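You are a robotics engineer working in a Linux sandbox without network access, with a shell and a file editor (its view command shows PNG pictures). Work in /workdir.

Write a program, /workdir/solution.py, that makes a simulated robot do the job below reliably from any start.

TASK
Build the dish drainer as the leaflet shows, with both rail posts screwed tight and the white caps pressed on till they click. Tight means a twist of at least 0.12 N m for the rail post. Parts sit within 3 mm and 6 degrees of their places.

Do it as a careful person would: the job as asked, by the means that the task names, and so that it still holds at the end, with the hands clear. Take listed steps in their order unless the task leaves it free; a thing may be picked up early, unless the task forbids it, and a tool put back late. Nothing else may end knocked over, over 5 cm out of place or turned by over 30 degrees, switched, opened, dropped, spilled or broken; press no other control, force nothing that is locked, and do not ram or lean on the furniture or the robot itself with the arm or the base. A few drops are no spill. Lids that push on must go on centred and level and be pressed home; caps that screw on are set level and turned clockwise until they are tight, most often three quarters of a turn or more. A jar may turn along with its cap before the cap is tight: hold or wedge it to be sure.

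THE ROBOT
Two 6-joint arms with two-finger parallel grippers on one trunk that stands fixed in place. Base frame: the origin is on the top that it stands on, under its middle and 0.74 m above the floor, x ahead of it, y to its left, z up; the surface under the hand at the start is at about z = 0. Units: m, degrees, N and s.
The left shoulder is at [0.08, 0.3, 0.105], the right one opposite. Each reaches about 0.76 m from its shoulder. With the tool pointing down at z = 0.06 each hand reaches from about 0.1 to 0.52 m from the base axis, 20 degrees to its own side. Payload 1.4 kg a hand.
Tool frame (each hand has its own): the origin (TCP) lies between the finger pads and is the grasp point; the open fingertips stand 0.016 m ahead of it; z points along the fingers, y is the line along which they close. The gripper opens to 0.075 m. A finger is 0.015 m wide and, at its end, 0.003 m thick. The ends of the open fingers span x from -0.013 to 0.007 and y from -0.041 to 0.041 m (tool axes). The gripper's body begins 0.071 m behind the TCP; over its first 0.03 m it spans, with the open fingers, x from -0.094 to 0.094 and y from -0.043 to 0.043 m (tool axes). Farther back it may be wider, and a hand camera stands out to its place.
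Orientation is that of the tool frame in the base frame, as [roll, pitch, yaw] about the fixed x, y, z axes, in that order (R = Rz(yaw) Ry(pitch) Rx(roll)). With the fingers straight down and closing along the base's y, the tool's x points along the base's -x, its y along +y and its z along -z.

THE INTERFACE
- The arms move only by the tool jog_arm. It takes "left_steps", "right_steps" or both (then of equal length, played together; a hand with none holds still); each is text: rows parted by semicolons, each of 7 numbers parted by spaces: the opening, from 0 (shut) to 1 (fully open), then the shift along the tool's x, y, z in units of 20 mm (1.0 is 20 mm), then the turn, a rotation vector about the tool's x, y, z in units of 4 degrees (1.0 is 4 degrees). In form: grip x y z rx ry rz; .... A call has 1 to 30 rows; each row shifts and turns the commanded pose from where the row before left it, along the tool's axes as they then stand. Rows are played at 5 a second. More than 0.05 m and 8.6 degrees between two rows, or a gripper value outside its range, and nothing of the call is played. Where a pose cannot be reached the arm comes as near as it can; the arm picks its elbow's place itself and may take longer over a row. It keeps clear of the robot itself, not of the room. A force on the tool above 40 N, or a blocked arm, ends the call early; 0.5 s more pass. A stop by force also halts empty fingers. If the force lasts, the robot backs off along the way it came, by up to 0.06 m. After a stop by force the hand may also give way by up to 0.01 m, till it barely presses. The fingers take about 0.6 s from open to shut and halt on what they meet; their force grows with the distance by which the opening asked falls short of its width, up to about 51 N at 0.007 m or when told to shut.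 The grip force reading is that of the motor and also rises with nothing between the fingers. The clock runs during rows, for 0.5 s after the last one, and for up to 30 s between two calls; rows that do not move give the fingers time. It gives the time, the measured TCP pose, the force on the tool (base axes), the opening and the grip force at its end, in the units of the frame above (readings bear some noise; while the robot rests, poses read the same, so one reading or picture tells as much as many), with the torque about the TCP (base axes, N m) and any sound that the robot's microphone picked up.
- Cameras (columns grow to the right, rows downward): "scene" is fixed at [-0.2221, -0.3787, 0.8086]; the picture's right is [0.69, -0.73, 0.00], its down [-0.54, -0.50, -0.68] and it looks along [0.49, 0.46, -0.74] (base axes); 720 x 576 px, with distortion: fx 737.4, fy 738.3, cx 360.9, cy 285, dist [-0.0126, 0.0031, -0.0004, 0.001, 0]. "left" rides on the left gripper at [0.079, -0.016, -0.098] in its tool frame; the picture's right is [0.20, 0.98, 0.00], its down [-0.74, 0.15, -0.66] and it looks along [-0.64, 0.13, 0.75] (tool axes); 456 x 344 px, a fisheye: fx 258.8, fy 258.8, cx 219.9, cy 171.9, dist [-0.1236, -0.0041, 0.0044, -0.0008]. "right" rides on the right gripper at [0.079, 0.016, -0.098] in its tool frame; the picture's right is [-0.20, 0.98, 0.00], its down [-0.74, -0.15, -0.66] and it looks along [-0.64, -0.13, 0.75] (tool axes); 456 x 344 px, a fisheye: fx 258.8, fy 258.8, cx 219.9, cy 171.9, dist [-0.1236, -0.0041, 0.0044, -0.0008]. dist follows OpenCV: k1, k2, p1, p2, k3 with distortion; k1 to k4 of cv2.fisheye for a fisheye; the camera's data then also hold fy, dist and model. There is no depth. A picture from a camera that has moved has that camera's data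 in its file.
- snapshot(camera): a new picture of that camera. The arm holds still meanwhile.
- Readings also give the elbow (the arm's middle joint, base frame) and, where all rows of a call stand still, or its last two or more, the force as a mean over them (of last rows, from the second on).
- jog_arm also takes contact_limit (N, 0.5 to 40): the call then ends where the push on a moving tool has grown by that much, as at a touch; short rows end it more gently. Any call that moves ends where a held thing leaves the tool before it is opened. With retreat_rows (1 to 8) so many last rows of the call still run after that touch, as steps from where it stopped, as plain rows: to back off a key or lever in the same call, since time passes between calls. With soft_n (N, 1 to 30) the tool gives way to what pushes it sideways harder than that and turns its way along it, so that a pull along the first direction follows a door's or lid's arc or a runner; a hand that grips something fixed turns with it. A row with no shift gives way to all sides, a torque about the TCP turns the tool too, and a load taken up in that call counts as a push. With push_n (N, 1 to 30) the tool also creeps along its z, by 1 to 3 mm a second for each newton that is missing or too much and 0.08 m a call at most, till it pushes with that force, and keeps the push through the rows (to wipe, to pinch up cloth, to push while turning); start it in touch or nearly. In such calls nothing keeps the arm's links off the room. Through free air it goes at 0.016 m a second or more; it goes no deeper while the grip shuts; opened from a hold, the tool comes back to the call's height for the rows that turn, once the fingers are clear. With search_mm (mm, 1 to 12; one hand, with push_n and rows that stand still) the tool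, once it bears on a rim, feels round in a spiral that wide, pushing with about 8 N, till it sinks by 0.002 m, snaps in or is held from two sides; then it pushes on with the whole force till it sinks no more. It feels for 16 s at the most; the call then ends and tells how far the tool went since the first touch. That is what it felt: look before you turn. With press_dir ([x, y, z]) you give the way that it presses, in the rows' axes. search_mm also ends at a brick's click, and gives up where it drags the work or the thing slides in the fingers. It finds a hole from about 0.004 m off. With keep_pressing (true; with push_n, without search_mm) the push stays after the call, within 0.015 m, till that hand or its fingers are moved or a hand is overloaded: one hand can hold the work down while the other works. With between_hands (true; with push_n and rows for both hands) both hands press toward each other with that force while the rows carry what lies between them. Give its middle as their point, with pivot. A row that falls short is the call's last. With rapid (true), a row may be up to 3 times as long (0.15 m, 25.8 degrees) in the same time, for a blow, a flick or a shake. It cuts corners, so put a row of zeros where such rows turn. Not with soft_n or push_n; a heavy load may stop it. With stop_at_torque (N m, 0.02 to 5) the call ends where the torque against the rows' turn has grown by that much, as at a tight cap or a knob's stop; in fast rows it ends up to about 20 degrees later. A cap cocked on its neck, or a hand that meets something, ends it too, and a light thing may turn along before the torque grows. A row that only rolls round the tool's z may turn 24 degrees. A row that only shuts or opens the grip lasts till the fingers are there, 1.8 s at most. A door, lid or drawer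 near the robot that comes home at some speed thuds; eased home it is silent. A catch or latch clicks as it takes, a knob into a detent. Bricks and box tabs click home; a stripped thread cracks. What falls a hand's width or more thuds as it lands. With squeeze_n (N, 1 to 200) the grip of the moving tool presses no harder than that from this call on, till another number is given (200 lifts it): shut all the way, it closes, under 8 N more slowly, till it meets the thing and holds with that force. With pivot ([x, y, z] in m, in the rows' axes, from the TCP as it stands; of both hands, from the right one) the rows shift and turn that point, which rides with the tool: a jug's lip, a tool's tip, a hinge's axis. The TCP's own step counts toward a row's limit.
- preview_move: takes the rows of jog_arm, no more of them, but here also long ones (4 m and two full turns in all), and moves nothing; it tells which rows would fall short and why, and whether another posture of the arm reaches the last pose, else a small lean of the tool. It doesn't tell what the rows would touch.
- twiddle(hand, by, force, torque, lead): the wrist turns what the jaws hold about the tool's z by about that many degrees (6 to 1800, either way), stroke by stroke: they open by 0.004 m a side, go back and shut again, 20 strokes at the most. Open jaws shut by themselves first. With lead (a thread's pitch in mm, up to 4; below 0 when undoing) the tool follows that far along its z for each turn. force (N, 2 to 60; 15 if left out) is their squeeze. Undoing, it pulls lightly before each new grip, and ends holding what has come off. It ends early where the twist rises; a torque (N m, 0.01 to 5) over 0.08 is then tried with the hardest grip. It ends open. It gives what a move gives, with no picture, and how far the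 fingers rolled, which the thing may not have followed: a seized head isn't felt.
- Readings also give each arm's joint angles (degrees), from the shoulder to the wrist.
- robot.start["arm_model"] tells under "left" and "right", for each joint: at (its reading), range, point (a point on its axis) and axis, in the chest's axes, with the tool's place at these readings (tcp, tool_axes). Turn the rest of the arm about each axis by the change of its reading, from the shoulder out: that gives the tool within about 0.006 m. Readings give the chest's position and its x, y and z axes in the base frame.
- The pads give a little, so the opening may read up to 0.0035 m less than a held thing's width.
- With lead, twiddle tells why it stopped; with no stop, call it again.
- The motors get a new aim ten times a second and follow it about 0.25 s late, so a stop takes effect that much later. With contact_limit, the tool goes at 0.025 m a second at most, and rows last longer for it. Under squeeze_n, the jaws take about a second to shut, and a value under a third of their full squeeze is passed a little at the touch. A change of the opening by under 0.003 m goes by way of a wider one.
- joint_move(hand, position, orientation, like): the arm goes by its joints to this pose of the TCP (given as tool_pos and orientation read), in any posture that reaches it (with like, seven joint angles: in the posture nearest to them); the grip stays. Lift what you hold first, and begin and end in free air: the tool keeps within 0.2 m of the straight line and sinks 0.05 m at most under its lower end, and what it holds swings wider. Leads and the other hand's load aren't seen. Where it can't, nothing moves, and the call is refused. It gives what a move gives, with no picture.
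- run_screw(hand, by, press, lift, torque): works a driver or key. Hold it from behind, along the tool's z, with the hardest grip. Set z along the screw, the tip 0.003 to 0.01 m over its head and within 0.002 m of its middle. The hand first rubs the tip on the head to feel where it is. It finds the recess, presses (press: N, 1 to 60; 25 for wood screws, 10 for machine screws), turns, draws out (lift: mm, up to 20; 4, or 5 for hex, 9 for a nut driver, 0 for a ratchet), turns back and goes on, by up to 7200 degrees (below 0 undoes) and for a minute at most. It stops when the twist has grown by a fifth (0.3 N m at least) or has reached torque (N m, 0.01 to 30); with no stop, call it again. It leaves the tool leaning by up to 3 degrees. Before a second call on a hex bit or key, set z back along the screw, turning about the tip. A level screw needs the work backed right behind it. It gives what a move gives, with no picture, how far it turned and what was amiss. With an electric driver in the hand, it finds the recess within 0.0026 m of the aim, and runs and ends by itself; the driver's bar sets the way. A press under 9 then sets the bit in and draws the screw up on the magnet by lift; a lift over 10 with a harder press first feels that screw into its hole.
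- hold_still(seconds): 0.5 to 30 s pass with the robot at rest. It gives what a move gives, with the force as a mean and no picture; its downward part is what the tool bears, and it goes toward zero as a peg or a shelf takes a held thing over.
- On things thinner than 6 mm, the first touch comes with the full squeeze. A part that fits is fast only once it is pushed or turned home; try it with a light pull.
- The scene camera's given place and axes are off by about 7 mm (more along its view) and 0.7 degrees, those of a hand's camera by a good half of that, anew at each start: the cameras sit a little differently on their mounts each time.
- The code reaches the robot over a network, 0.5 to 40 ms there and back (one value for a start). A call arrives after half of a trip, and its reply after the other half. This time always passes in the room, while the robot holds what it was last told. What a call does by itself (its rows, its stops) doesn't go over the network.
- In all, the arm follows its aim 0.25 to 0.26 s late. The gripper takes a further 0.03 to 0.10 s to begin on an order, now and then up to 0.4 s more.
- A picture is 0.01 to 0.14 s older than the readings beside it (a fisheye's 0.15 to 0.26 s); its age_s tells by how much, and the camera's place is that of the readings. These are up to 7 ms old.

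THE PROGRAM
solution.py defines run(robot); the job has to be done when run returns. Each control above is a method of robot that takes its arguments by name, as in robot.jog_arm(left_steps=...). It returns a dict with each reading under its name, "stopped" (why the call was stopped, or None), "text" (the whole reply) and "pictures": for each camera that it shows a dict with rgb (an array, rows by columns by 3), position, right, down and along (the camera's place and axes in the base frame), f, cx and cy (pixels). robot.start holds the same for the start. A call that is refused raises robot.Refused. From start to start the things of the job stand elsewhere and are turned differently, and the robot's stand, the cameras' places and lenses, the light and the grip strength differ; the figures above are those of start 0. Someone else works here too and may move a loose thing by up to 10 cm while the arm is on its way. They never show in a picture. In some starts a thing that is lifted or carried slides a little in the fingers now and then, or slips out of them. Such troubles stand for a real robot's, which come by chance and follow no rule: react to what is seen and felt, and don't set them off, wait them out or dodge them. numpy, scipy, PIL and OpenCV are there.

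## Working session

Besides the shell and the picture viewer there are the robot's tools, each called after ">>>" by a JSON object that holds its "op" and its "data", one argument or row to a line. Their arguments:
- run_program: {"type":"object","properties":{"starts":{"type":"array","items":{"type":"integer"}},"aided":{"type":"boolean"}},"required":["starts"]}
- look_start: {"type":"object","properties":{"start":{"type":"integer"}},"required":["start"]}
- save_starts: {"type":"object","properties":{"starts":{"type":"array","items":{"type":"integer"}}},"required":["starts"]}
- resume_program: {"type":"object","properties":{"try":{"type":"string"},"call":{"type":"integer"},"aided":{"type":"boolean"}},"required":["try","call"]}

Start 0 reads:
clock: 0.0
left_tool_pos: [0.3969, 0.2944, 0.118]
left_orientation: [-179.3, -0.4, -179.7]
left_ft_force: [0.2, 0.3, 0.3]
left_wrist_torque: [-0.03, 0.01, -0.03]
left_gripper_width: 0.0751
left_gripper_force: 0.1
left_joint angles: [0.5, 24.8, 0.0, 75.9, 79.7, 89.3, 0.7]
left_elbow: [0.191, 0.299, 0.3449]
right_tool_pos: [0.3984, -0.2939, 0.1249]
right_orientation: [179.3, -0.5, 179.7]
right_ft_force: [-0.7, -0.1, -0.1]
right_wrist_torque: [-0.02, 0.03, 0.02]
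right_gripper_width: 0.0751
right_gripper_force: 0.1
right_joint angles: [0.6, 25.4, 0.0, 73.6, 81.6, 89.3, 0.9]
right_elbow: [0.1931, -0.2991, 0.3439]
chest position: [0.0, -0.0001, 0.1048]
chest axes: [[1.0, 0.0, 0.0], [0.0, 1.0, 0.0], [0.0, 0.0, 1.0]]
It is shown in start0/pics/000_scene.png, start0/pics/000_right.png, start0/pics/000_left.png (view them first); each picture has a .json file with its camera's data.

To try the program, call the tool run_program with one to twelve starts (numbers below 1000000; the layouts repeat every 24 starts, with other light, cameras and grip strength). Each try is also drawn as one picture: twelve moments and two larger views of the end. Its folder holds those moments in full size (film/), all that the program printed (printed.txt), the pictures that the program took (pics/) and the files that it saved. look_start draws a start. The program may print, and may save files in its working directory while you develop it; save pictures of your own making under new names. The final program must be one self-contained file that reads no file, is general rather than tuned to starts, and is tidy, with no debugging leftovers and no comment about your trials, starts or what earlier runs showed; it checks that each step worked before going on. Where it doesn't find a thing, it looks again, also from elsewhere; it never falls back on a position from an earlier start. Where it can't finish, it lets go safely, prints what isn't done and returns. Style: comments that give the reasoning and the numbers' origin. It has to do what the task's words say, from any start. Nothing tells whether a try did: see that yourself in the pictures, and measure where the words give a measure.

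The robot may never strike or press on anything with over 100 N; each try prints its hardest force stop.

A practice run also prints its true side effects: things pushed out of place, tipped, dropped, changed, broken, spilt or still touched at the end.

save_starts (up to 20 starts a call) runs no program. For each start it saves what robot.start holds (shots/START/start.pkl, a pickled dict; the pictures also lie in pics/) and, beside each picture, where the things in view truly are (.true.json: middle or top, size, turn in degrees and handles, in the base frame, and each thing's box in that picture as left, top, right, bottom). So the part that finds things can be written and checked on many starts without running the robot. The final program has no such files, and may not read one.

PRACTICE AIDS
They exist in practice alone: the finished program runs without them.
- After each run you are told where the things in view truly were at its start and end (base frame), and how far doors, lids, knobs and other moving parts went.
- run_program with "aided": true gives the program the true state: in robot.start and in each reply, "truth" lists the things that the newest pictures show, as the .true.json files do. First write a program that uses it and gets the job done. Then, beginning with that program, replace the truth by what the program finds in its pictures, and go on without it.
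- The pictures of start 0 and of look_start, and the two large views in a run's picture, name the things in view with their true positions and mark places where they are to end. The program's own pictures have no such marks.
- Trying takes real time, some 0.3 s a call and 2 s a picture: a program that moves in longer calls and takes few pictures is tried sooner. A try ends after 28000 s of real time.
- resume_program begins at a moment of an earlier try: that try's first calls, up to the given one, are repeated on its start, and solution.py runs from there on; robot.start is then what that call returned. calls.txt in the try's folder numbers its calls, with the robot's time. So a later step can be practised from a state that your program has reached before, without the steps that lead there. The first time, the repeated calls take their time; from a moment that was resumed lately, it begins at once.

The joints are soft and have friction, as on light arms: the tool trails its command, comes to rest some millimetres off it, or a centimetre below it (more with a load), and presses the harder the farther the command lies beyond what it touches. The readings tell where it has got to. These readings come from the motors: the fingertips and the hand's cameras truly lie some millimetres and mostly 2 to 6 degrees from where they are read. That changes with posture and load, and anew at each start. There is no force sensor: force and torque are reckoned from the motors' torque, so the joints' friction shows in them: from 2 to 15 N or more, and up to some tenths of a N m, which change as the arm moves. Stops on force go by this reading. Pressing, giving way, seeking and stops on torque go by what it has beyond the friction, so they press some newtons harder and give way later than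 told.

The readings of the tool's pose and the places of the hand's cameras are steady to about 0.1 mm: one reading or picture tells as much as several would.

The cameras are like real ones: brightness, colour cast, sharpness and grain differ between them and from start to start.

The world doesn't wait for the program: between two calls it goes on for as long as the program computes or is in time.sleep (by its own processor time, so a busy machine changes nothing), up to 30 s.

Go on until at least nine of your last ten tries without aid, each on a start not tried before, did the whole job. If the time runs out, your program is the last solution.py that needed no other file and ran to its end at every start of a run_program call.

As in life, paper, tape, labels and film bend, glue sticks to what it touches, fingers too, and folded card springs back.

```bash
cd /workdir; ls -laR . | head -60; cat start0/pics/*.json; nproc; free -g; python3 -c "import cv2, numpy, scipy; print(cv2.__version__, numpy.__version__, scipy.__version__)"; pip list 2>/dev/null
```

```text
.:
total 16
drwxr-xr-x  4 agent agent 4096 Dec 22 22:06 .
drwxr-xr-x 22 root  root  4096 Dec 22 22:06 ..
drwxr-xr-x  2 agent agent 4096 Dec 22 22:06 pics
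drwxr-xr-x  3 agent agent 4096 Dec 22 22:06 start0

./pics:
total 8
drwxr-xr-x 2 agent agent 4096 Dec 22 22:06 .
drwxr-xr-x 4 agent agent 4096 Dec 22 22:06 ..

./start0:
total 12
drwxr-xr-x 3 agent agent 4096 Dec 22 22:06 .
drwxr-xr-x 4 agent agent 4096 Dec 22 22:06 ..
drwxr-xr-x 2 agent agent 4096 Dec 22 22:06 pics

./start0/pics:
total 1132
drwxr-xr-x 2 agent agent   4096 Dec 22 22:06 .
drwxr-xr-x 3 agent agent   4096 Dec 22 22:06 ..
-rw-r--r-- 1 agent agent    275 Jan  1  1970 000_left.json
-rw-r--r-- 1 agent agent 220672 Jan  1  1970 000_left.png
-rw-r--r-- 1 agent agent    275 Jan  1  1970 000_right.json
-rw-r--r-- 1 agent agent 237314 Jan  1  1970 000_right.png
-rw-r--r-- 1 agent agent    277 Jan  1  1970 000_scene.json
-rw-r--r-- 1 agent agent 679793 Jan  1  1970 000_scene.png
{"position": [0.3191, 0.2794, 0.2171], "right": [-0.2069, 0.9783, -0.01], "down": [0.7427, 0.1637, 0.6493], "along": [0.6369, 0.1269, -0.7604], "f": 258.8, "cx": 219.9, "cy": 171.9, "fy": 258.8, "dist": [-0.1236, -0.0041, 0.0044, -0.0008], "model": "fisheye", "age_s": 0.206}{"position": [0.3205, -0.279, 0.224], "right": [0.2084, 0.978, 0.0108], "down": [0.7433, -0.1655, 0.6482], "along": [0.6357, -0.1271, -0.7614], "f": 258.8, "cx": 219.9, "cy": 171.9, "fy": 258.8, "dist": [-0.1236, -0.0041, 0.0044, -0.0008], "model": "fisheye", "age_s": 0.173}{"position": [-0.2221, -0.3787, 0.8086], "right": [0.685, -0.7285, 0.0], "down": [-0.5361, -0.5041, -0.6771], "along": [0.4933, 0.4639, -0.7358], "f": 737.4, "cx": 360.9, "cy": 285.0, "fy": 738.3, "dist": [-0.0126, 0.0031, -0.0004, 0.001, 0], "model": "radial", "age_s": 0.038}2
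               total        used        free      shared  buff/cache   available
Mem:               3           0           3           0           0           3
Swap:              0           0           0
4.12.0 2.3.5 1.16.1
```

View /workdir/start0/pics/000_scene.png

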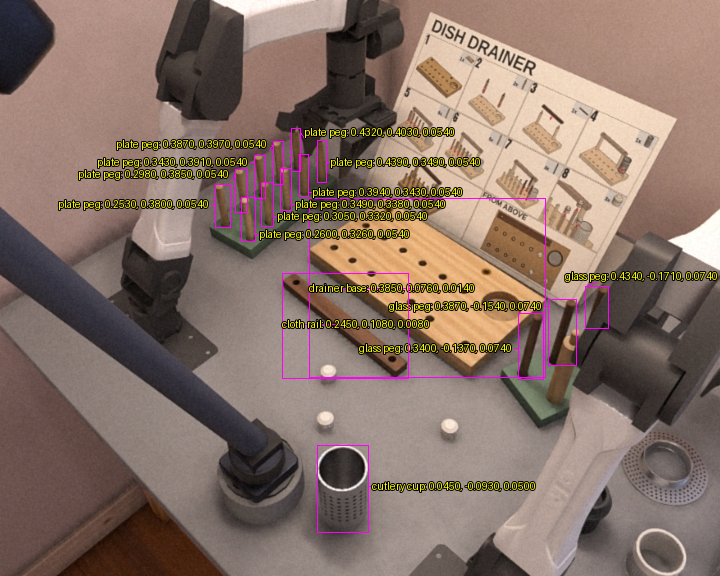

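View /workdir/start0/pics/000_right.png

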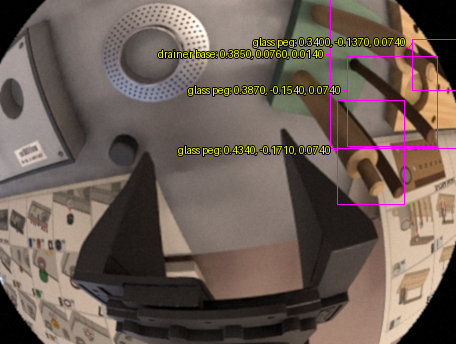

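View /workdir/start0/pics/000_left.png

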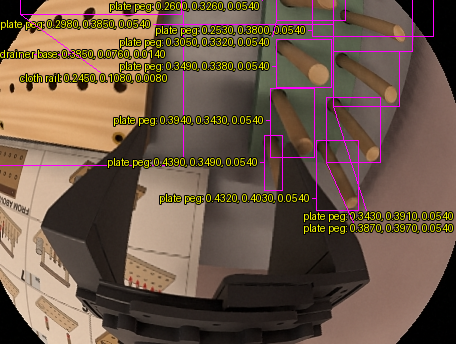

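>>> {"op": "save_starts", "data": {
  "starts": [0,1,2,3,4,5,6,7,8,9,10,11]
}}

```text
shots/0: start.pkl, pics/000_scene.true.json, pics/000_right.true.json, pics/000_left.true.json
shots/1: start.pkl, pics/000_scene.true.json, pics/000_right.true.json, pics/000_left.true.json
shots/2: start.pkl, pics/000_scene.true.json, pics/000_right.true.json, pics/000_left.true.json
shots/3: start.pkl, pics/000_scene.true.json, pics/000_right.true.json, pics/000_left.true.json
shots/4: start.pkl, pics/000_scene.true.json, pics/000_right.true.json, pics/000_left.true.json
shots/5: start.pkl, pics/000_scene.true.json, pics/000_right.true.json, pics/000_left.true.json
shots/6: start.pkl, pics/000_scene.true.json, pics/000_right.true.json, pics/000_left.true.json
shots/7: start.pkl, pics/000_scene.true.json, pics/000_right.true.json, pics/000_left.true.json
shots/8: start.pkl, pics/000_scene.true.json, pics/000_right.true.json, pics/000_left.true.json
shots/9: start.pkl, pics/000_scene.true.json, pics/000_right.true.json, pics/000_left.true.json
shots/10: start.pkl, pics/000_scene.true.json, pics/000_right.true.json, pics/000_left.true.json
shots/11: start.pkl, pics/000_scene.true.json, pics/000_right.true.json, pics/000_left.true.json
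```

```bash
cd /workdir; ls -la shots/0 shots/0/pics; cat shots/0/pics/000_scene.true.json; echo; python3 -c "
import pickle
d=pickle.load(open('shots/0/start.pkl','rb'))
for k,v in d.items():
    if k=='pictures':
        for c,p in v.items(): print(c,{kk:(vv if kk!='rgb' else vv.shape) for kk,vv in p.items()})
    else: print(k,repr(v))
"
```

```text
shots/0:
total 2152
drwxr-xr-x  3 agent agent    4096 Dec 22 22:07 .
drwxr-xr-x 14 agent agent    4096 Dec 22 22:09 ..
drwxr-xr-x  2 agent agent    4096 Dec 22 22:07 pics
-rw-r--r--  1 agent agent 2190342 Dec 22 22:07 start.pkl

shots/0/pics:
total 1140
drwxr-xr-x 2 agent agent   4096 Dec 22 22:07 .
drwxr-xr-x 3 agent agent   4096 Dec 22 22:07 ..
-rw-r--r-- 1 agent agent    275 Jan  1  1970 000_left.json
-rw-r--r-- 1 agent agent 206847 Jan  1  1970 000_left.png
-rw-r--r-- 1 agent agent   2631 Jan  1  1970 000_left.true.json
-rw-r--r-- 1 agent agent    275 Jan  1  1970 000_right.json
-rw-r--r-- 1 agent agent 236824 Jan  1  1970 000_right.png
-rw-r--r-- 1 agent agent   2408 Jan  1  1970 000_right.true.json
-rw-r--r-- 1 agent agent    277 Jan  1  1970 000_scene.json
-rw-r--r-- 1 agent agent 686906 Jan  1  1970 000_scene.png
-rw-r--r-- 1 agent agent   2759 Jan  1  1970 000_scene.true.json
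{"time_s": 0.0, "things": [{"name": "drainer base", "centre": [0.385, 0.076, 0.014], "size": [0.32, 0.17, 0.028], "yaw": -91.0, "tilt": 0, "foot_top_z": [0.0, 0.028], "box": [309, 198, 545, 377]}, {"name": "plate peg", "centre": [0.253, 0.38, 0.054], "size": [0.012, 0.012, 0.095], "yaw": -83.0, "tilt": 0, "foot_top_z": [0.006, 0.101], "box": [215, 184, 230, 227]}, {"name": "plate peg", "centre": [0.298, 0.385, 0.054], "size": [0.012, 0.012, 0.095], "yaw": -83.0, "tilt": 0, "foot_top_z": [0.006, 0.101], "box": [235, 169, 247, 212]}, {"name": "plate peg", "centre": [0.343, 0.391, 0.054], "size": [0.012, 0.012, 0.095], "yaw": -83.0, "tilt": 0, "foot_top_z": [0.006, 0.101], "box": [254, 155, 265, 198]}, {"name": "plate peg", "centre": [0.387, 0.397, 0.054], "size": [0.012, 0.012, 0.095], "yaw": -83.0, "tilt": 0, "foot_top_z": [0.006, 0.101], "box": [273, 141, 283, 184]}, {"name": "plate peg", "centre": [0.432, 0.403, 0.054], "size": [0.012, 0.012, 0.095], "yaw": -83.0, "tilt": 0, "foot_top_z": [0.006, 0.101], "box": [291, 128, 300, 171]}, {"name": "plate peg", "centre": [0.26, 0.326, 0.054], "size": [0.012, 0.012, 0.095], "yaw": -83.0, "tilt": 0, "foot_top_z": [0.006, 0.101], "box": [241, 197, 255, 241]}, {"name": "plate peg", "centre": [0.305, 0.332, 0.054], "size": [0.012, 0.012, 0.095], "yaw": -83.0, "tilt": 0, "foot_top_z": [0.006, 0.101], "box": [261, 182, 273, 226]}, {"name": "plate peg", "centre": [0.349, 0.338, 0.054], "size": [0.012, 0.012, 0.095], "yaw": -83.0, "tilt": 0, "foot_top_z": [0.006, 0.101], "box": [280, 168, 291, 210]}, {"name": "plate peg", "centre": [0.394, 0.343, 0.054], "size": [0.012, 0.012, 0.095], "yaw": -83.0, "tilt": 0, "foot_top_z": [0.006, 0.101], "box": [299, 154, 308, 196]}, {"name": "plate peg", "centre": [0.439, 0.349, 0.054], "size": [0.012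, 0.012, 0.095], "yaw": -83.0, "tilt": 0, "foot_top_z": [0.006, 0.101], "box": [317, 140, 326, 182]}, {"name": "glass peg", "centre": [0.34, -0.137, 0.074], "size": [0.012, 0.012, 0.135], "yaw": -110.0, "tilt": 0, "foot_top_z": [0.006, 0.141], "box": [518, 313, 543, 379]}, {"name": "glass peg", "centre": [0.387, -0.154, 0.074], "size": [0.012, 0.012, 0.135], "yaw": -110.0, "tilt": 0, "foot_top_z": [0.006, 0.141], "box": [548, 299, 576, 365]}, {"name": "glass peg", "centre": [0.434, -0.171, 0.074], "size": [0.012, 0.012, 0.135], "yaw": -110.0, "tilt": 0, "foot_top_z": [0.006, 0.141], "box": [585, 286, 608, 328]}, {"name": "cloth rail", "centre": [0.245, 0.108, 0.008], "size": [0.236, 0.024, 0.016], "yaw": -92.0, "tilt": 0, "foot_top_z": [0.0, 0.016], "box": [282, 273, 408, 378]}, {"name": "cutlery cup", "centre": [0.045, -0.093, 0.05], "size": [0.056, 0.056, 0.1], "yaw": 99.0, "tilt": 0, "foot_top_z": [0.0, 0.1], "box": [317, 445, 368, 532]}]}
stopped None
text 'clock: 0.0\nleft_tool_pos: [0.3969, 0.2944, 0.118]\nleft_orientation: [-179.3, -0.4, -179.7]\nleft_ft_force: [0.2, 0.3, 0.3]\nleft_wrist_torque: [-0.03, 0.01, -0.03]\nleft_gripper_width: 0.0751\nleft_gripper_force: 0.1\nleft_joint angles: [0.5, 24.8, 0.0, 75.9, 79.7, 89.3, 0.7]\nleft_elbow: [0.191, 0.299, 0.3449]\nright_tool_pos: [0.3984, -0.2939, 0.1249]\nright_orientation: [179.3, -0.5, 179.7]\nright_ft_force: [-0.7, -0.1, -0.1]\nright_wrist_torque: [-0.02, 0.03, 0.02]\nright_gripper_width: 0.0751\nright_gripper_force: 0.1\nright_joint angles: [0.6, 25.4, 0.0, 73.6, 81.6, 89.3, 0.9]\nright_elbow: [0.1931, -0.2991, 0.3439]\nchest position: [0.0, -0.0001, 0.1048]\nchest axes: [[1.0, 0.0, 0.0], [0.0, 1.0, 0.0], [0.0, 0.0, 1.0]]'
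clock 0.0
left_tool_pos [0.3969, 0.2944, 0.118]
left_orientation [-179.3, -0.4, -179.7]
left_ft_force [0.2, 0.3, 0.3]
left_wrist_torque [-0.03, 0.01, -0.03]
left_gripper_width 0.0751
left_gripper_force 0.1
left_joint angles [0.5, 24.8, 0.0, 75.9, 79.7, 89.3, 0.7]
left_elbow [0.191, 0.299, 0.3449]
right_tool_pos [0.3984, -0.2939, 0.1249]
right_orientation [179.3, -0.5, 179.7]
right_ft_force [-0.7, -0.1, -0.1]
right_wrist_torque [-0.02, 0.03, 0.02]
right_gripper_width 0.0751
right_gripper_force 0.1
right_joint angles [0.6, 25.4, 0.0, 73.6, 81.6, 89.3, 0.9]
right_elbow [0.1931, -0.2991, 0.3439]
chest position [0.0, -0.0001, 0.1048]
chest axes [[1.0, 0.0, 0.0], [0.0, 1.0, 0.0], [0.0, 0.0, 1.0]]
scene {'position': array([-0.2221, -0.3787,  0.8086]), 'right': array([ 0.685 , -0.7285,  0.    ]), 'down': array([-0.5361, -0.5041, -0.6771]), 'along': array([ 0.4933,  0.4639, -0.7358]), 'f': 737.4, 'cx': 360.9, 'cy': 285.0, 'fy': 738.3, 'dist': array([-0.0126,  0.0031, -0.0004,  0.001 ,  0.    ]), 'model': 'radial', 'age_s': 0.038, 'rgb': (576, 720, 3)}
right {'position': array([ 0.3205, -0.279 ,  0.224 ]), 'right': array([0.2084, 0.978 , 0.0108]), 'down': array([ 0.7433, -0.1655,  0.6482]), 'along': array([ 0.6357, -0.1271, -0.7614]), 'f': 258.8, 'cx': 219.9, 'cy': 171.9, 'fy': 258.8, 'dist': array([-0.1236, -0.0041,  0.0044, -0.0008]), 'model': 'fisheye', 'age_s': 0.173, 'rgb': (344, 456, 3)}
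left {'position': array([0.3191, 0.2794, 0.2171]), 'right': array([-0.2069,  0.9783, -0.01  ]), 'down': array([0.7427, 0.1637, 0.6493]), 'along': array([ 0.6369,  0.1269, -0.7604]), 'f': 258.8, 'cx': 219.9, 'cy': 171.9, 'fy': 258.8, 'dist': array([-0.1236, -0.0041,  0.0044, -0.0008]), 'model': 'fisheye', 'age_s': 0.206, 'rgb': (344, 456, 3)}
arm_model {'left': {'at': [0.49, 24.8, 0.0, 75.93, 79.7, 89.28, 0.74], 'range': [[-148.0, 173.0], [-88.0, 118.0], [0.0, 0.0], [2.0, 175.0], [-88.0, 88.0], [2.0, 178.0], [-118.0, 118.0]], 'point': [[0.06, 0.3, -0.0409], [0.08, 0.2998, 0.0], [0.08, 0.2998, 0.0], [0.1907, 0.2989, 0.2397], [0.4426, 0.2967, 0.253], [0.4816, 0.2964, 0.1787], [0.4418, 0.2963, 0.1437]], 'axis': [[0.0, 0.0, -1.0], [0.0086, 1.0, 0.0], [0.0, 0.0, 0.0], [0.0086, 1.0, 0.0], [0.0086, 1.0, 0.0], [0.9999, -0.0086, -0.0075], [0.0076, 0.0125, 0.9999]], 'slides': [False, False, False, False, False, False, False], 'tcp': [0.3968, 0.2944, 0.0131], 'tool_axes': [[-1.0, -0.0044, 0.0076], [-0.0045, 0.9999, -0.0125], [-0.0076, -0.0125, -0.9999]]}, 'right': {'at': [0.57, 25.37, 0.0, 73.56, 81.57, 89.31, 0.86], 'range': [[-148.0, 173.0], [-88.0, 118.0], [0.0, 0.0], [2.0, 175.0], [-88.0, 88.0], [2.0, 178.0], [-118.0, 118.0]], 'point': [[0.06, -0.3, -0.0409], [0.08, -0.2998, 0.0], [0.08, -0.2998, 0.0], [0.1931, -0.2987, 0.2386], [0.4444, -0.2962, 0.2598], [0.4833, -0.2958, 0.1855], [0.4435, -0.2958, 0.1505]], 'axis': [[0.0, 0.0, 1.0], [-0.0099, 1.0, 0.0], [0.0, 0.0, 0.0], [-0.0099, 1.0, 0.0], [-0.0099, 1.0, 0.0], [-0.9999, -0.0099, 0.0087], [-0.0088, 0.012, -0.9999]], 'slides': [False, False, False, False, False, False, False], 'tcp': [0.3983, -0.294, 0.0199], 'tool_axes': [[-1.0, 0.0051, 0.0088], [0.0052, 0.9999, 0.0119], [-0.0088, 0.012, -0.9999]]}}
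```

```bash
cd /workdir; mkdir -p v; python3 -c "
import cv2, numpy as np
ims=[cv2.imread(f'shots/{i}/pics/000_scene.png') for i in range(12)]
for k in range(3):
    a=ims[4*k:4*k+4]
    cv2.imwrite(f'v/m{k}.png',np.vstack([np.hstack(a[:2]),np.hstack(a[2:])]))
c=ims[0][0:330,370:700]
cv2.imwrite('v/leaf0.png',cv2.resize(c,None,fx=4,fy=4,interpolation=cv2.INTER_CUBIC))
"
```

```text
(no output)
```

View /workdir/v/m0.png

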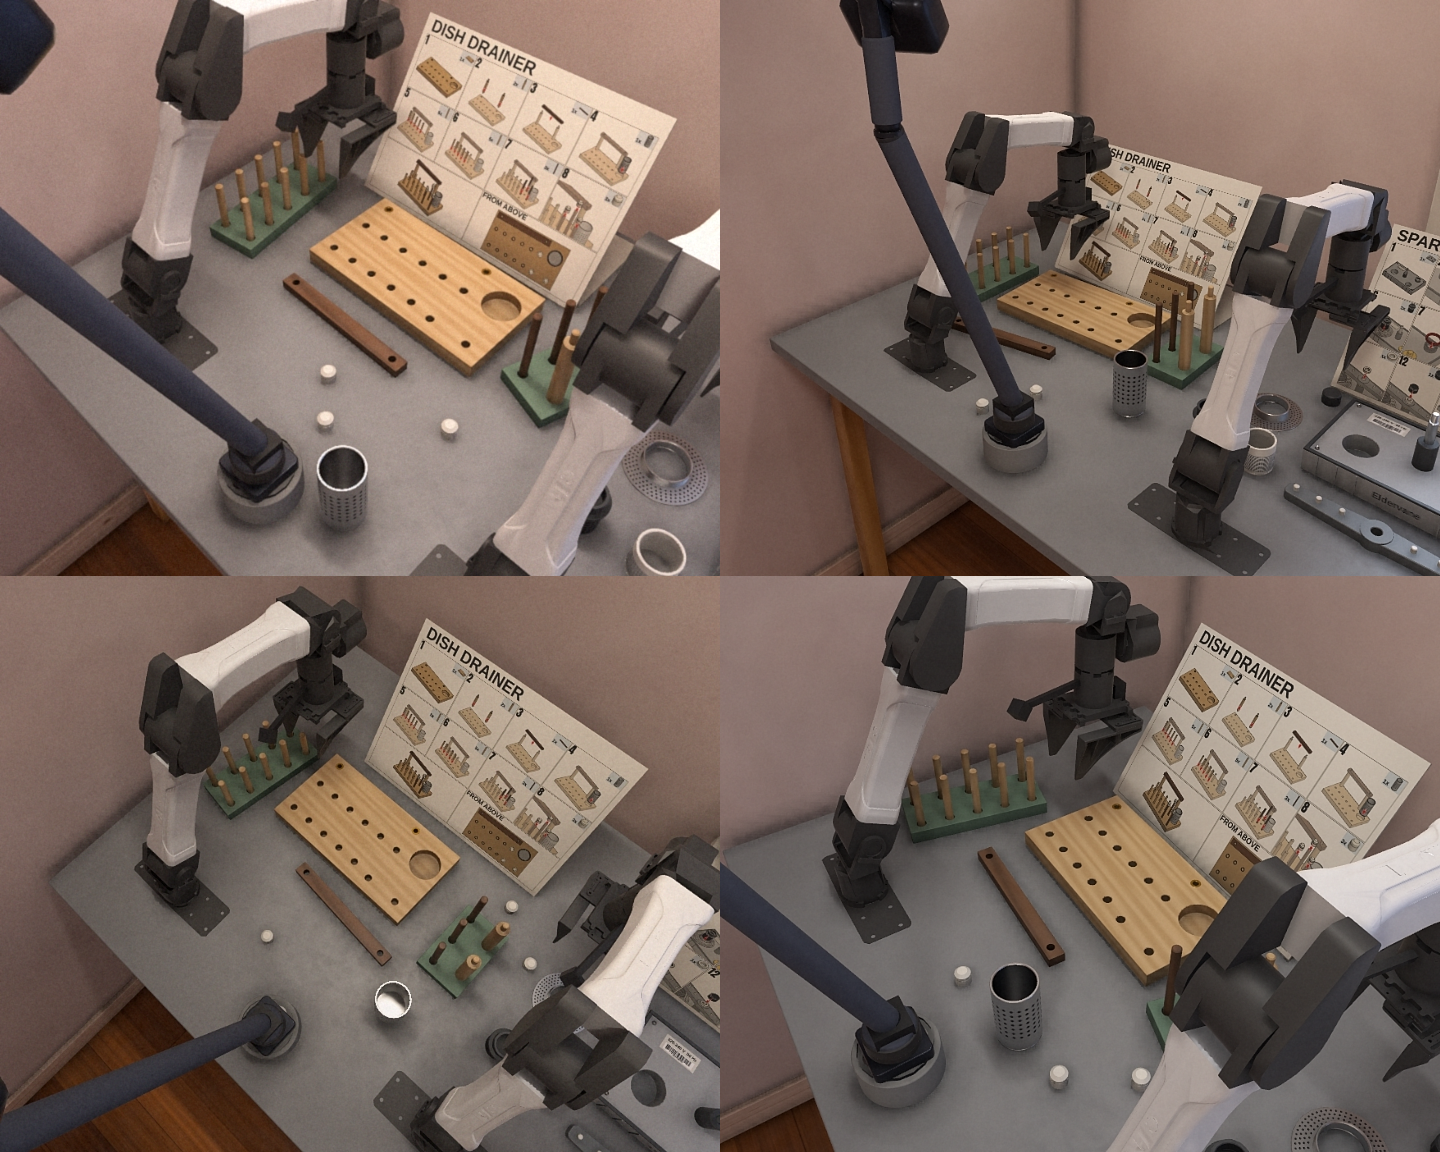

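View /workdir/v/m1.png

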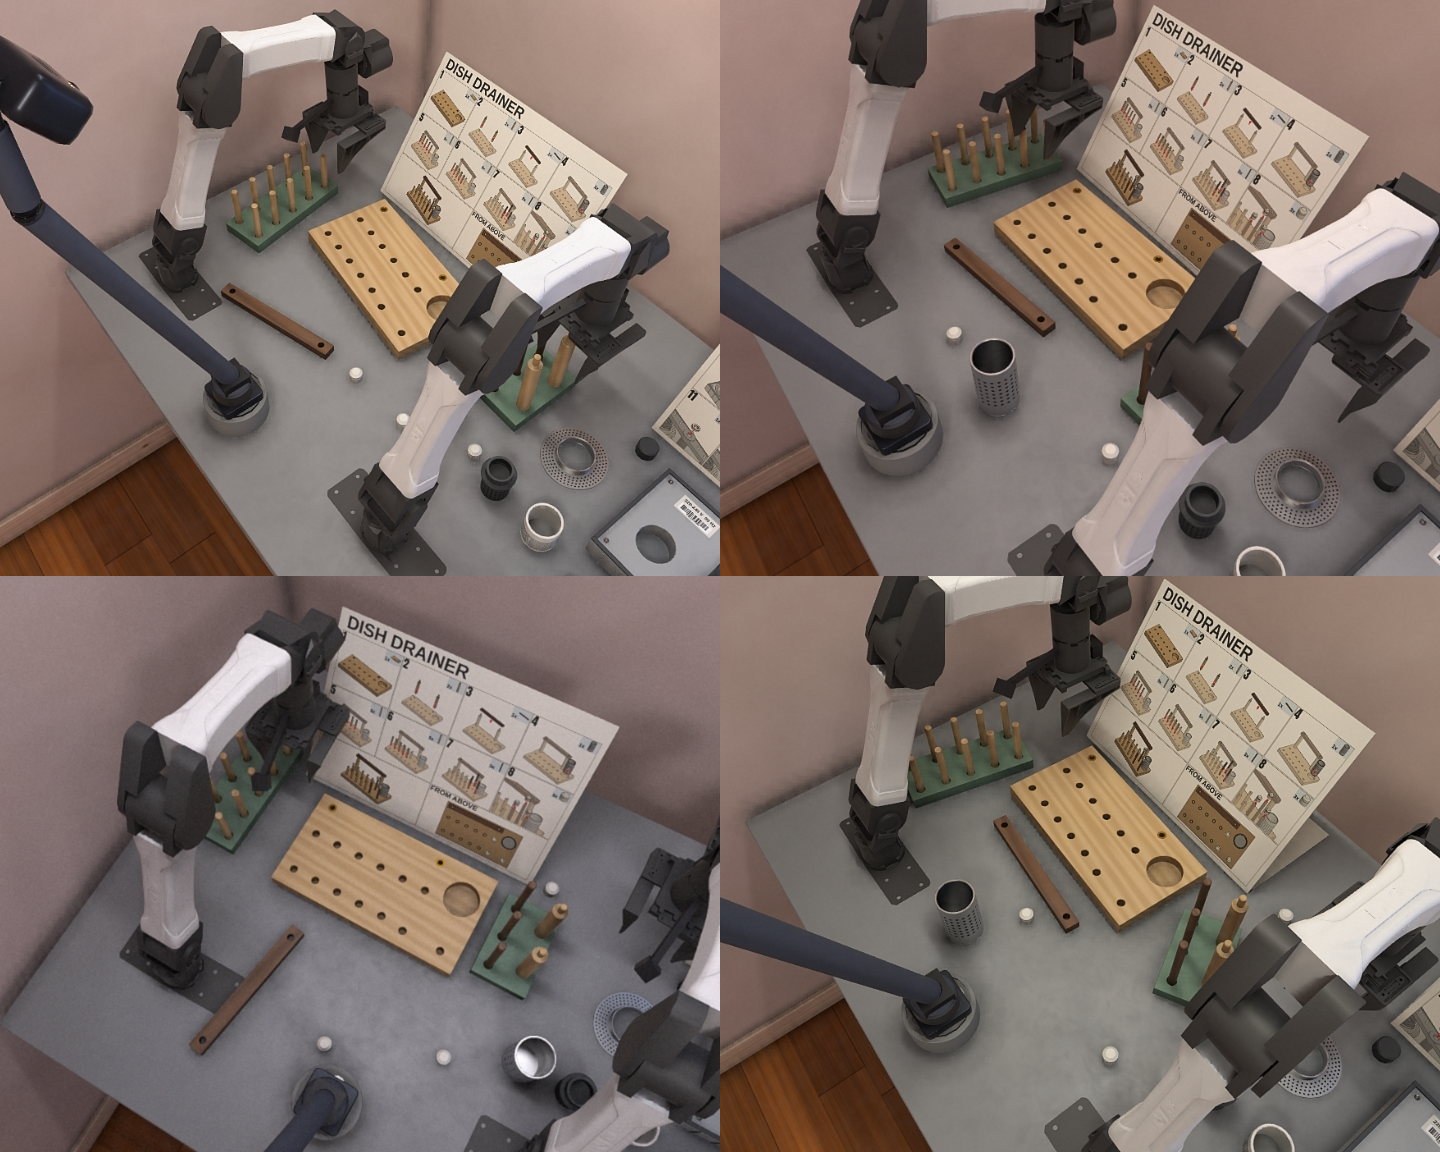

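View /workdir/v/m2.png

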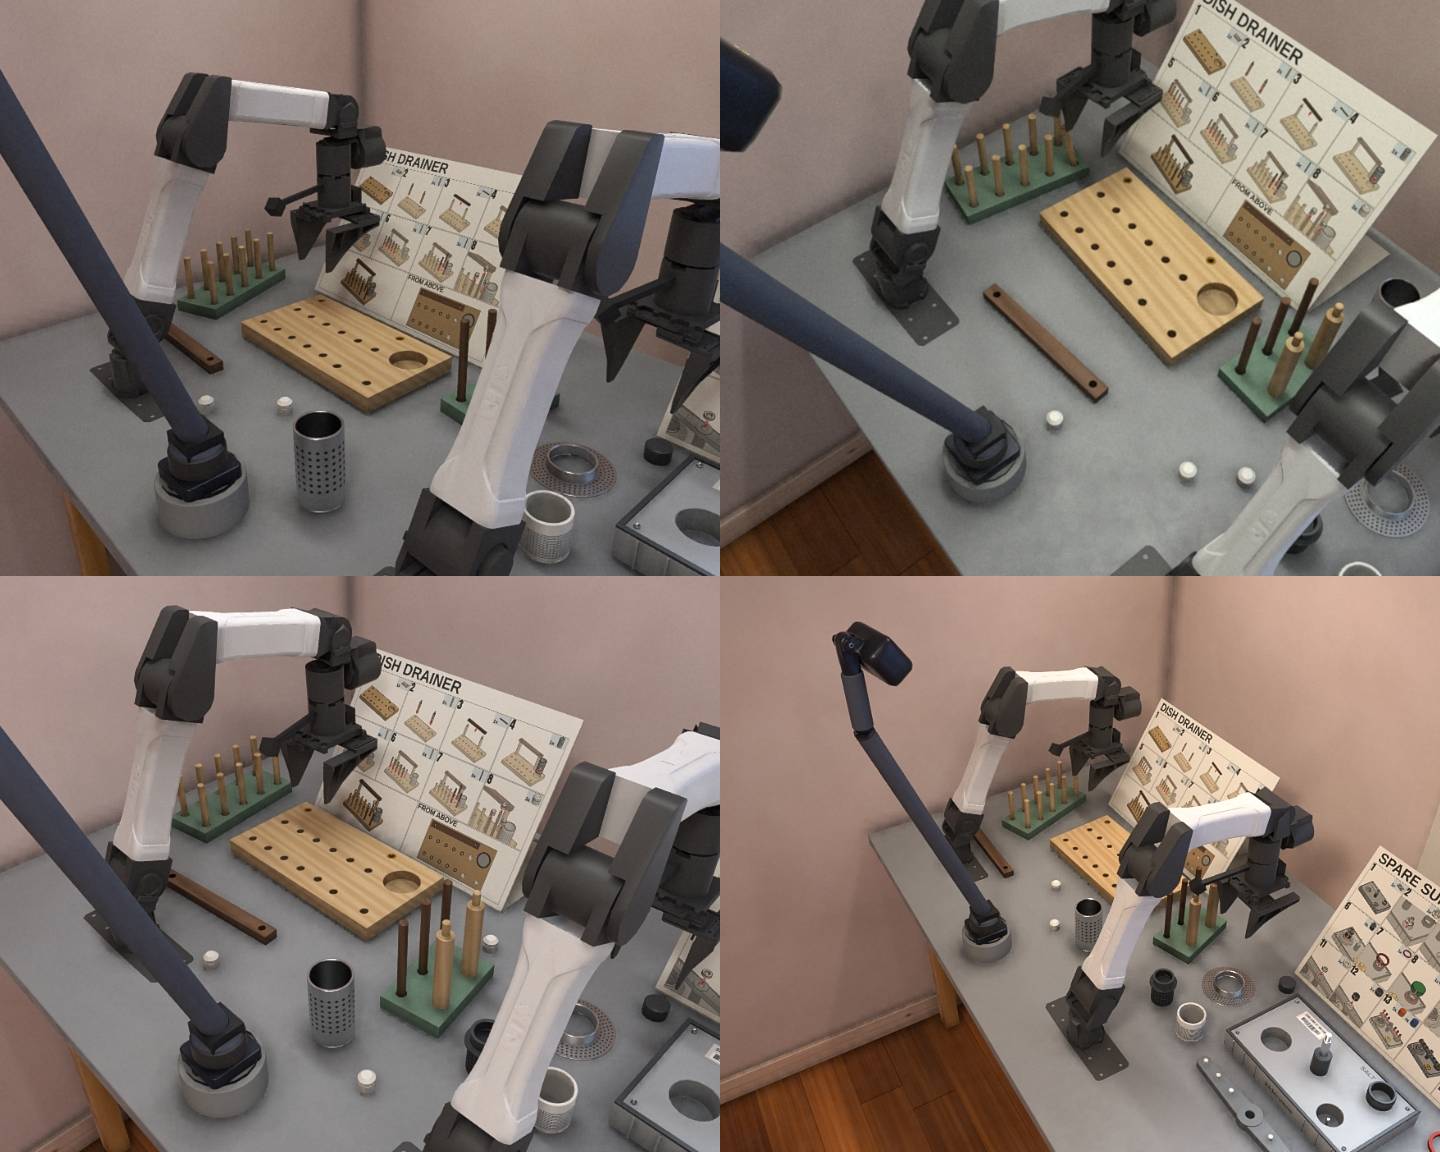

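View /workdir/v/leaf0.png

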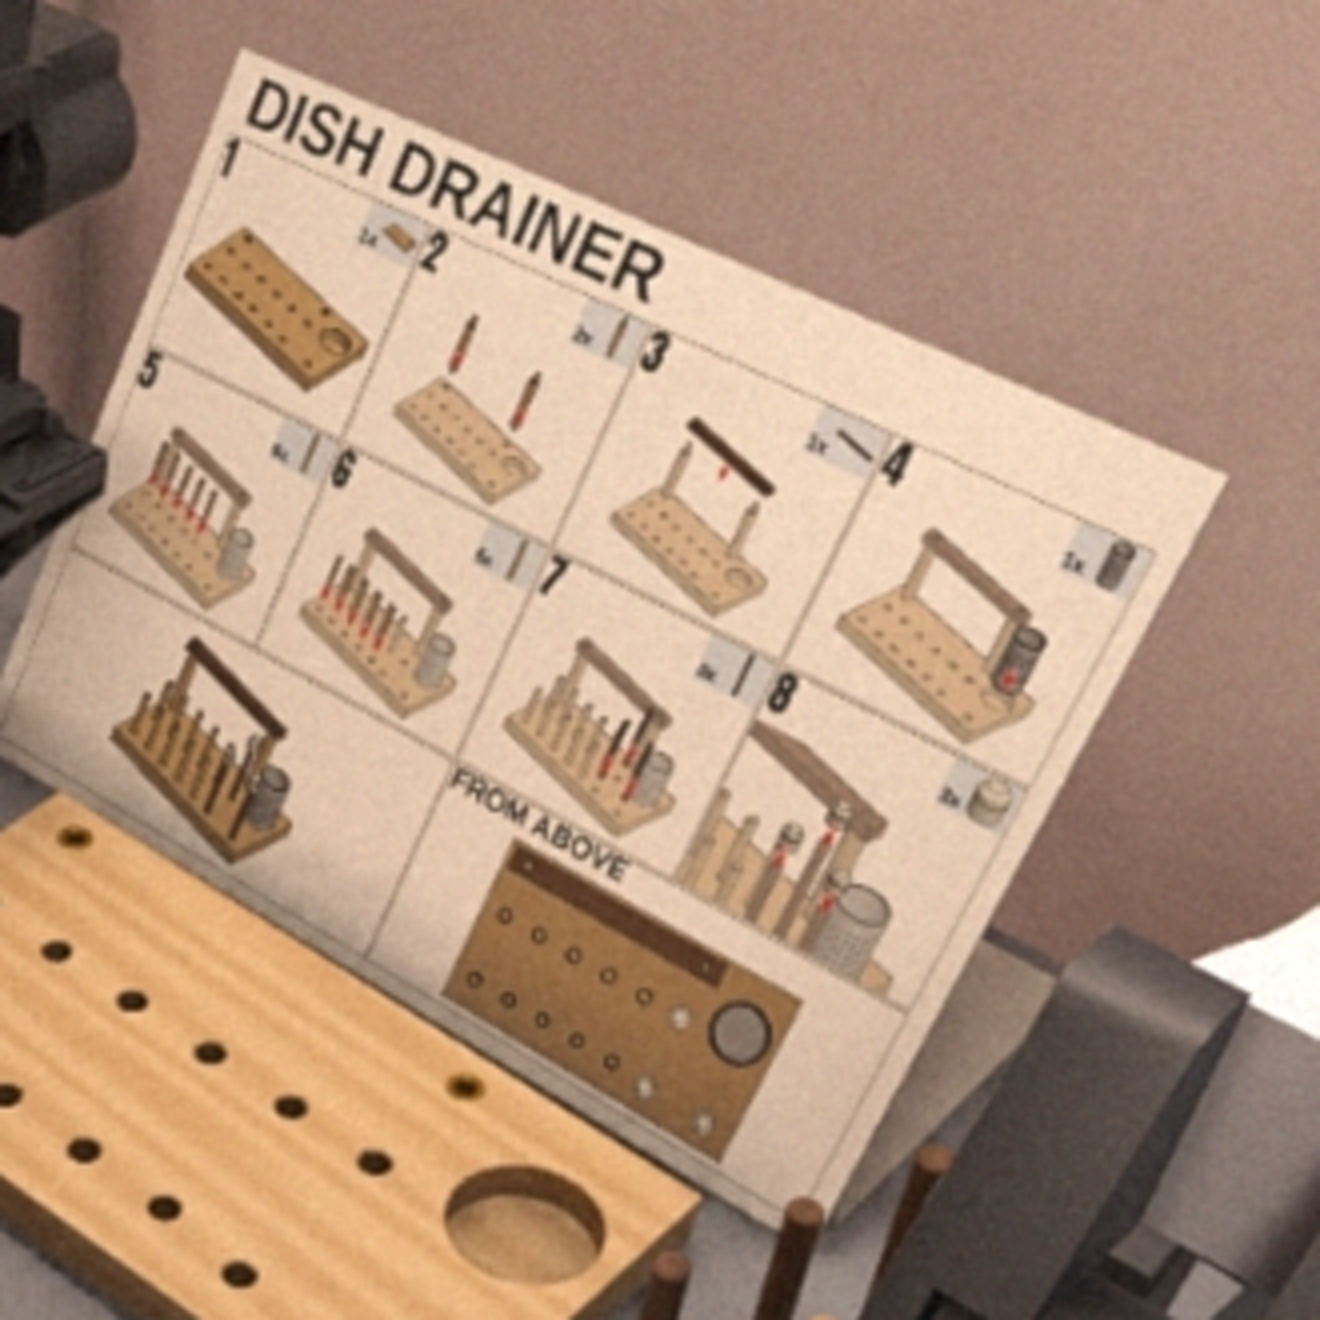

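>>> {"op": "save_starts", "data": {
  "starts": [12,13,14,15,16,17,18,19,20,21,22,23]
}}

```text
shots/12: start.pkl, pics/000_scene.true.json, pics/000_right.true.json, pics/000_left.true.json
shots/13: start.pkl, pics/000_scene.true.json, pics/000_right.true.json, pics/000_left.true.json
shots/14: start.pkl, pics/000_scene.true.json, pics/000_right.true.json, pics/000_left.true.json
shots/15: start.pkl, pics/000_scene.true.json, pics/000_right.true.json, pics/000_left.true.json
shots/16: start.pkl, pics/000_scene.true.json, pics/000_right.true.json, pics/000_left.true.json
shots/17: start.pkl, pics/000_scene.true.json, pics/000_right.true.json, pics/000_left.true.json
start 18: the simulator could not run this start; take another
shots/19: start.pkl, pics/000_scene.true.json, pics/000_right.true.json, pics/000_left.true.json
shots/20: start.pkl, pics/000_scene.true.json, pics/000_right.true.json, pics/000_left.true.json
start 21: the simulator could not run this start; take another
shots/22: start.pkl, pics/000_scene.true.json, pics/000_right.true.json, pics/000_left.true.json
shots/23: start.pkl, pics/000_scene.true.json, pics/000_right.true.json, pics/000_left.true.json
```

```bash
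cd /workdir; python3 -c "
import json,pickle
for i in range(24):
    T={}
    for c in ['scene','left','right']:
        for t in json.load(open(f'shots/{i}/pics/000_{c}.true.json'))['things']:
            T[(t['name'],tuple(t.get('centre',t.get('top'))))]=t
    print(i, end=' ')
    seen=set()
    for (n,c),t in T.items():
        if n in seen and n in ('plate peg','glass peg','rail post'): continue
        seen.add(n)
        print(n[:5],c[:2],t['yaw'],end='; ')
    print()
names={}
for i in range(24):
    for c in ['scene','left','right']:
        for t in json.load(open(f'shots/{i}/pics/000_{c}.true.json'))['things']:
            names[t['name']]=t
for t in names.values(): print(t)
"
python3 -c "
import cv2, numpy as np
ims=[cv2.resize(cv2.imread(f'shots/{i}/pics/000_scene.png'),None,fx=0.7,fy=0.7,interpolation=cv2.INTER_AREA) for i in range(12,24)]
cv2.imwrite(f'v/m0.png',np.vstack([np.hstack(ims[3*k:3*k+3]) for k in range(4)]))
"
```

```text
0 drain (0.385, 0.076) -91.0; plate (0.253, 0.38) -83.0; glass (0.34, -0.137) -110.0; cloth (0.245, 0.108) -92.0; cutle (0.045, -0.093) 99.0; 
1 drain (0.372, 0.199) -85.0; plate (0.248, 0.473) -89.0; glass (0.325, -0.023) -88.0; cloth (0.202, 0.26) -77.0; cutle (0.206, -0.058) -136.0; 
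2 drain (0.363, 0.114) -92.0; plate (0.248, 0.403) -99.0; glass (0.265, -0.13) -92.0; cloth (0.225, 0.046) -96.0; cutle (0.16, -0.125) -3.0; 
3 drain (0.392, 0.104) -90.0; plate (0.192, 0.424) -101.0; glass (0.301, -0.109) -105.0; cloth (0.236, 0.156) -93.0; cutle (0.14, -0.028) 151.0; 
4 drain (0.366, 0.061) -97.0; plate (0.216, 0.336) -80.0; glass (0.339, -0.232) -91.0; cloth (0.144, 0.107) -74.0; cutle (0.266, -0.194) 6.0; 
5 drain (0.381, 0.094) -88.0; plate (0.287, 0.418) -99.0; glass (0.275, -0.143) -86.0; cloth (0.232, 0.147) -82.0; cutle (0.131, -0.02) -81.0; 
6 drain (0.333, 0.087) -90.0; plate (0.28, 0.403) -91.0; glass (0.289, -0.116) -90.0; cloth (0.083, 0.189) 170.0; cutle (0.185, -0.22) -166.0; peg c (0.451, -0.153) -173.0; 
7 drain (0.37, 0.111) -93.0; plate (0.225, 0.407) -102.0; glass (0.283, -0.154) -60.0; cloth (0.236, 0.12) -95.0; cutle (0.095, 0.101) 141.0; peg c (0.495, -0.177) 50.0; 
8 drain (0.346, 0.171) -91.0; plate (0.259, 0.492) -70.0; glass (0.355, -0.071) -96.0; cloth (0.173, 0.373) -92.0; cutle (0.107, -0.076) 165.0; 
9 drain (0.368, 0.114) -93.0; plate (0.235, 0.414) -99.0; glass (0.336, -0.109) -92.0; cloth (0.164, 0.099) -86.0; cutle (0.54, -0.183) 109.0; 
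10 drain (0.372, 0.217) -89.0; plate (0.282, 0.502) -82.0; glass (0.235, -0.061) -82.0; cloth (0.181, 0.272) -84.0; cutle (0.142, -0.032) 16.0; 
11 drain (0.363, 0.072) -85.0; plate (0.227, 0.35) -70.0; glass (0.322, -0.181) -71.0; cloth (0.133, 0.294) 90.0; cutle (0.185, -0.098) 131.0; 
12 drain (0.358, 0.082) -91.0; plate (0.335, 0.427) -98.0; glass (0.326, -0.157) -89.0; cloth (0.202, 0.177) 103.0; cutle (0.115, -0.108) -171.0; 
13 drain (0.317, 0.069) 90.0; plate (0.208, 0.341) -90.0; glass (0.278, -0.169) -96.0; cloth (0.076, 0.153) 159.0; cutle (0.146, -0.014) 62.0; 
14 drain (0.36, 0.042) -99.0; plate (0.182, 0.348) -98.0; glass (0.349, -0.185) -89.0; cloth (0.217, 0.073) -87.0; cutle (0.18, -0.125) 139.0; 
15 drain (0.371, 0.094) -85.0; plate (0.209, 0.398) -87.0; glass (0.323, -0.16) -87.0; cloth (0.236, 0.093) 89.0; cutle (0.142, -0.089) -112.0; peg c (0.138, 0.174) -86.0; 
16 drain (0.36, 0.192) -92.0; plate (0.16, 0.522) -108.0; glass (0.308, -0.051) -83.0; cloth (0.216, 0.193) -99.0; cutle (0.101, 0.044) 80.0; peg c (0.134, 0.211) 177.0; peg c (0.22, -0.119) -113.0; 
17 drain (0.355, 0.082) -87.0; plate (0.194, 0.354) -93.0; glass (0.372, -0.164) -81.0; cloth (0.176, 0.433) -6.0; cutle (0.058, -0.109) 159.0; Traceback (most recent call last):
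  File "<string>", line 6, in <module>
    for t in json.load(open(f'shots/{i}/pics/000_{c}.true.json'))['things']:
                       ~~~~^^^^^^^^^^^^^^^^^^^^^^^^^^^^^^^^^^^^^
FileNotFoundError: [Errno 2] No such file or directory: 'shots/18/pics/000_scene.true.json'
[ WARN:0@0.102] global loadsave.cpp:275 findDecoder imread_('shots/18/pics/000_scene.png'): can't open/read file: check file path/integrity
Traceback (most recent call last):
  File "<string>", line 3, in <module>
    ims=[cv2.resize(cv2.imread(f'shots/{i}/pics/000_scene.png'),None,fx=0.7,fy=0.7,interpolation=cv2.INTER_AREA) for i in range(12,24)]
         ~~~~~~~~~~^^^^^^^^^^^^^^^^^^^^^^^^^^^^^^^^^^^^^^^^^^^^^^^^^^^^^^^^^^^^^^^^^^^^^^^^^^^^^^^^^^^^^^^^^^^^^
cv2.error: OpenCV(4.12.0) /io/opencv/modules/imgproc/src/resize.cpp:4208: error: (-215:Assertion failed) !ssize.empty() in function 'resize'
```

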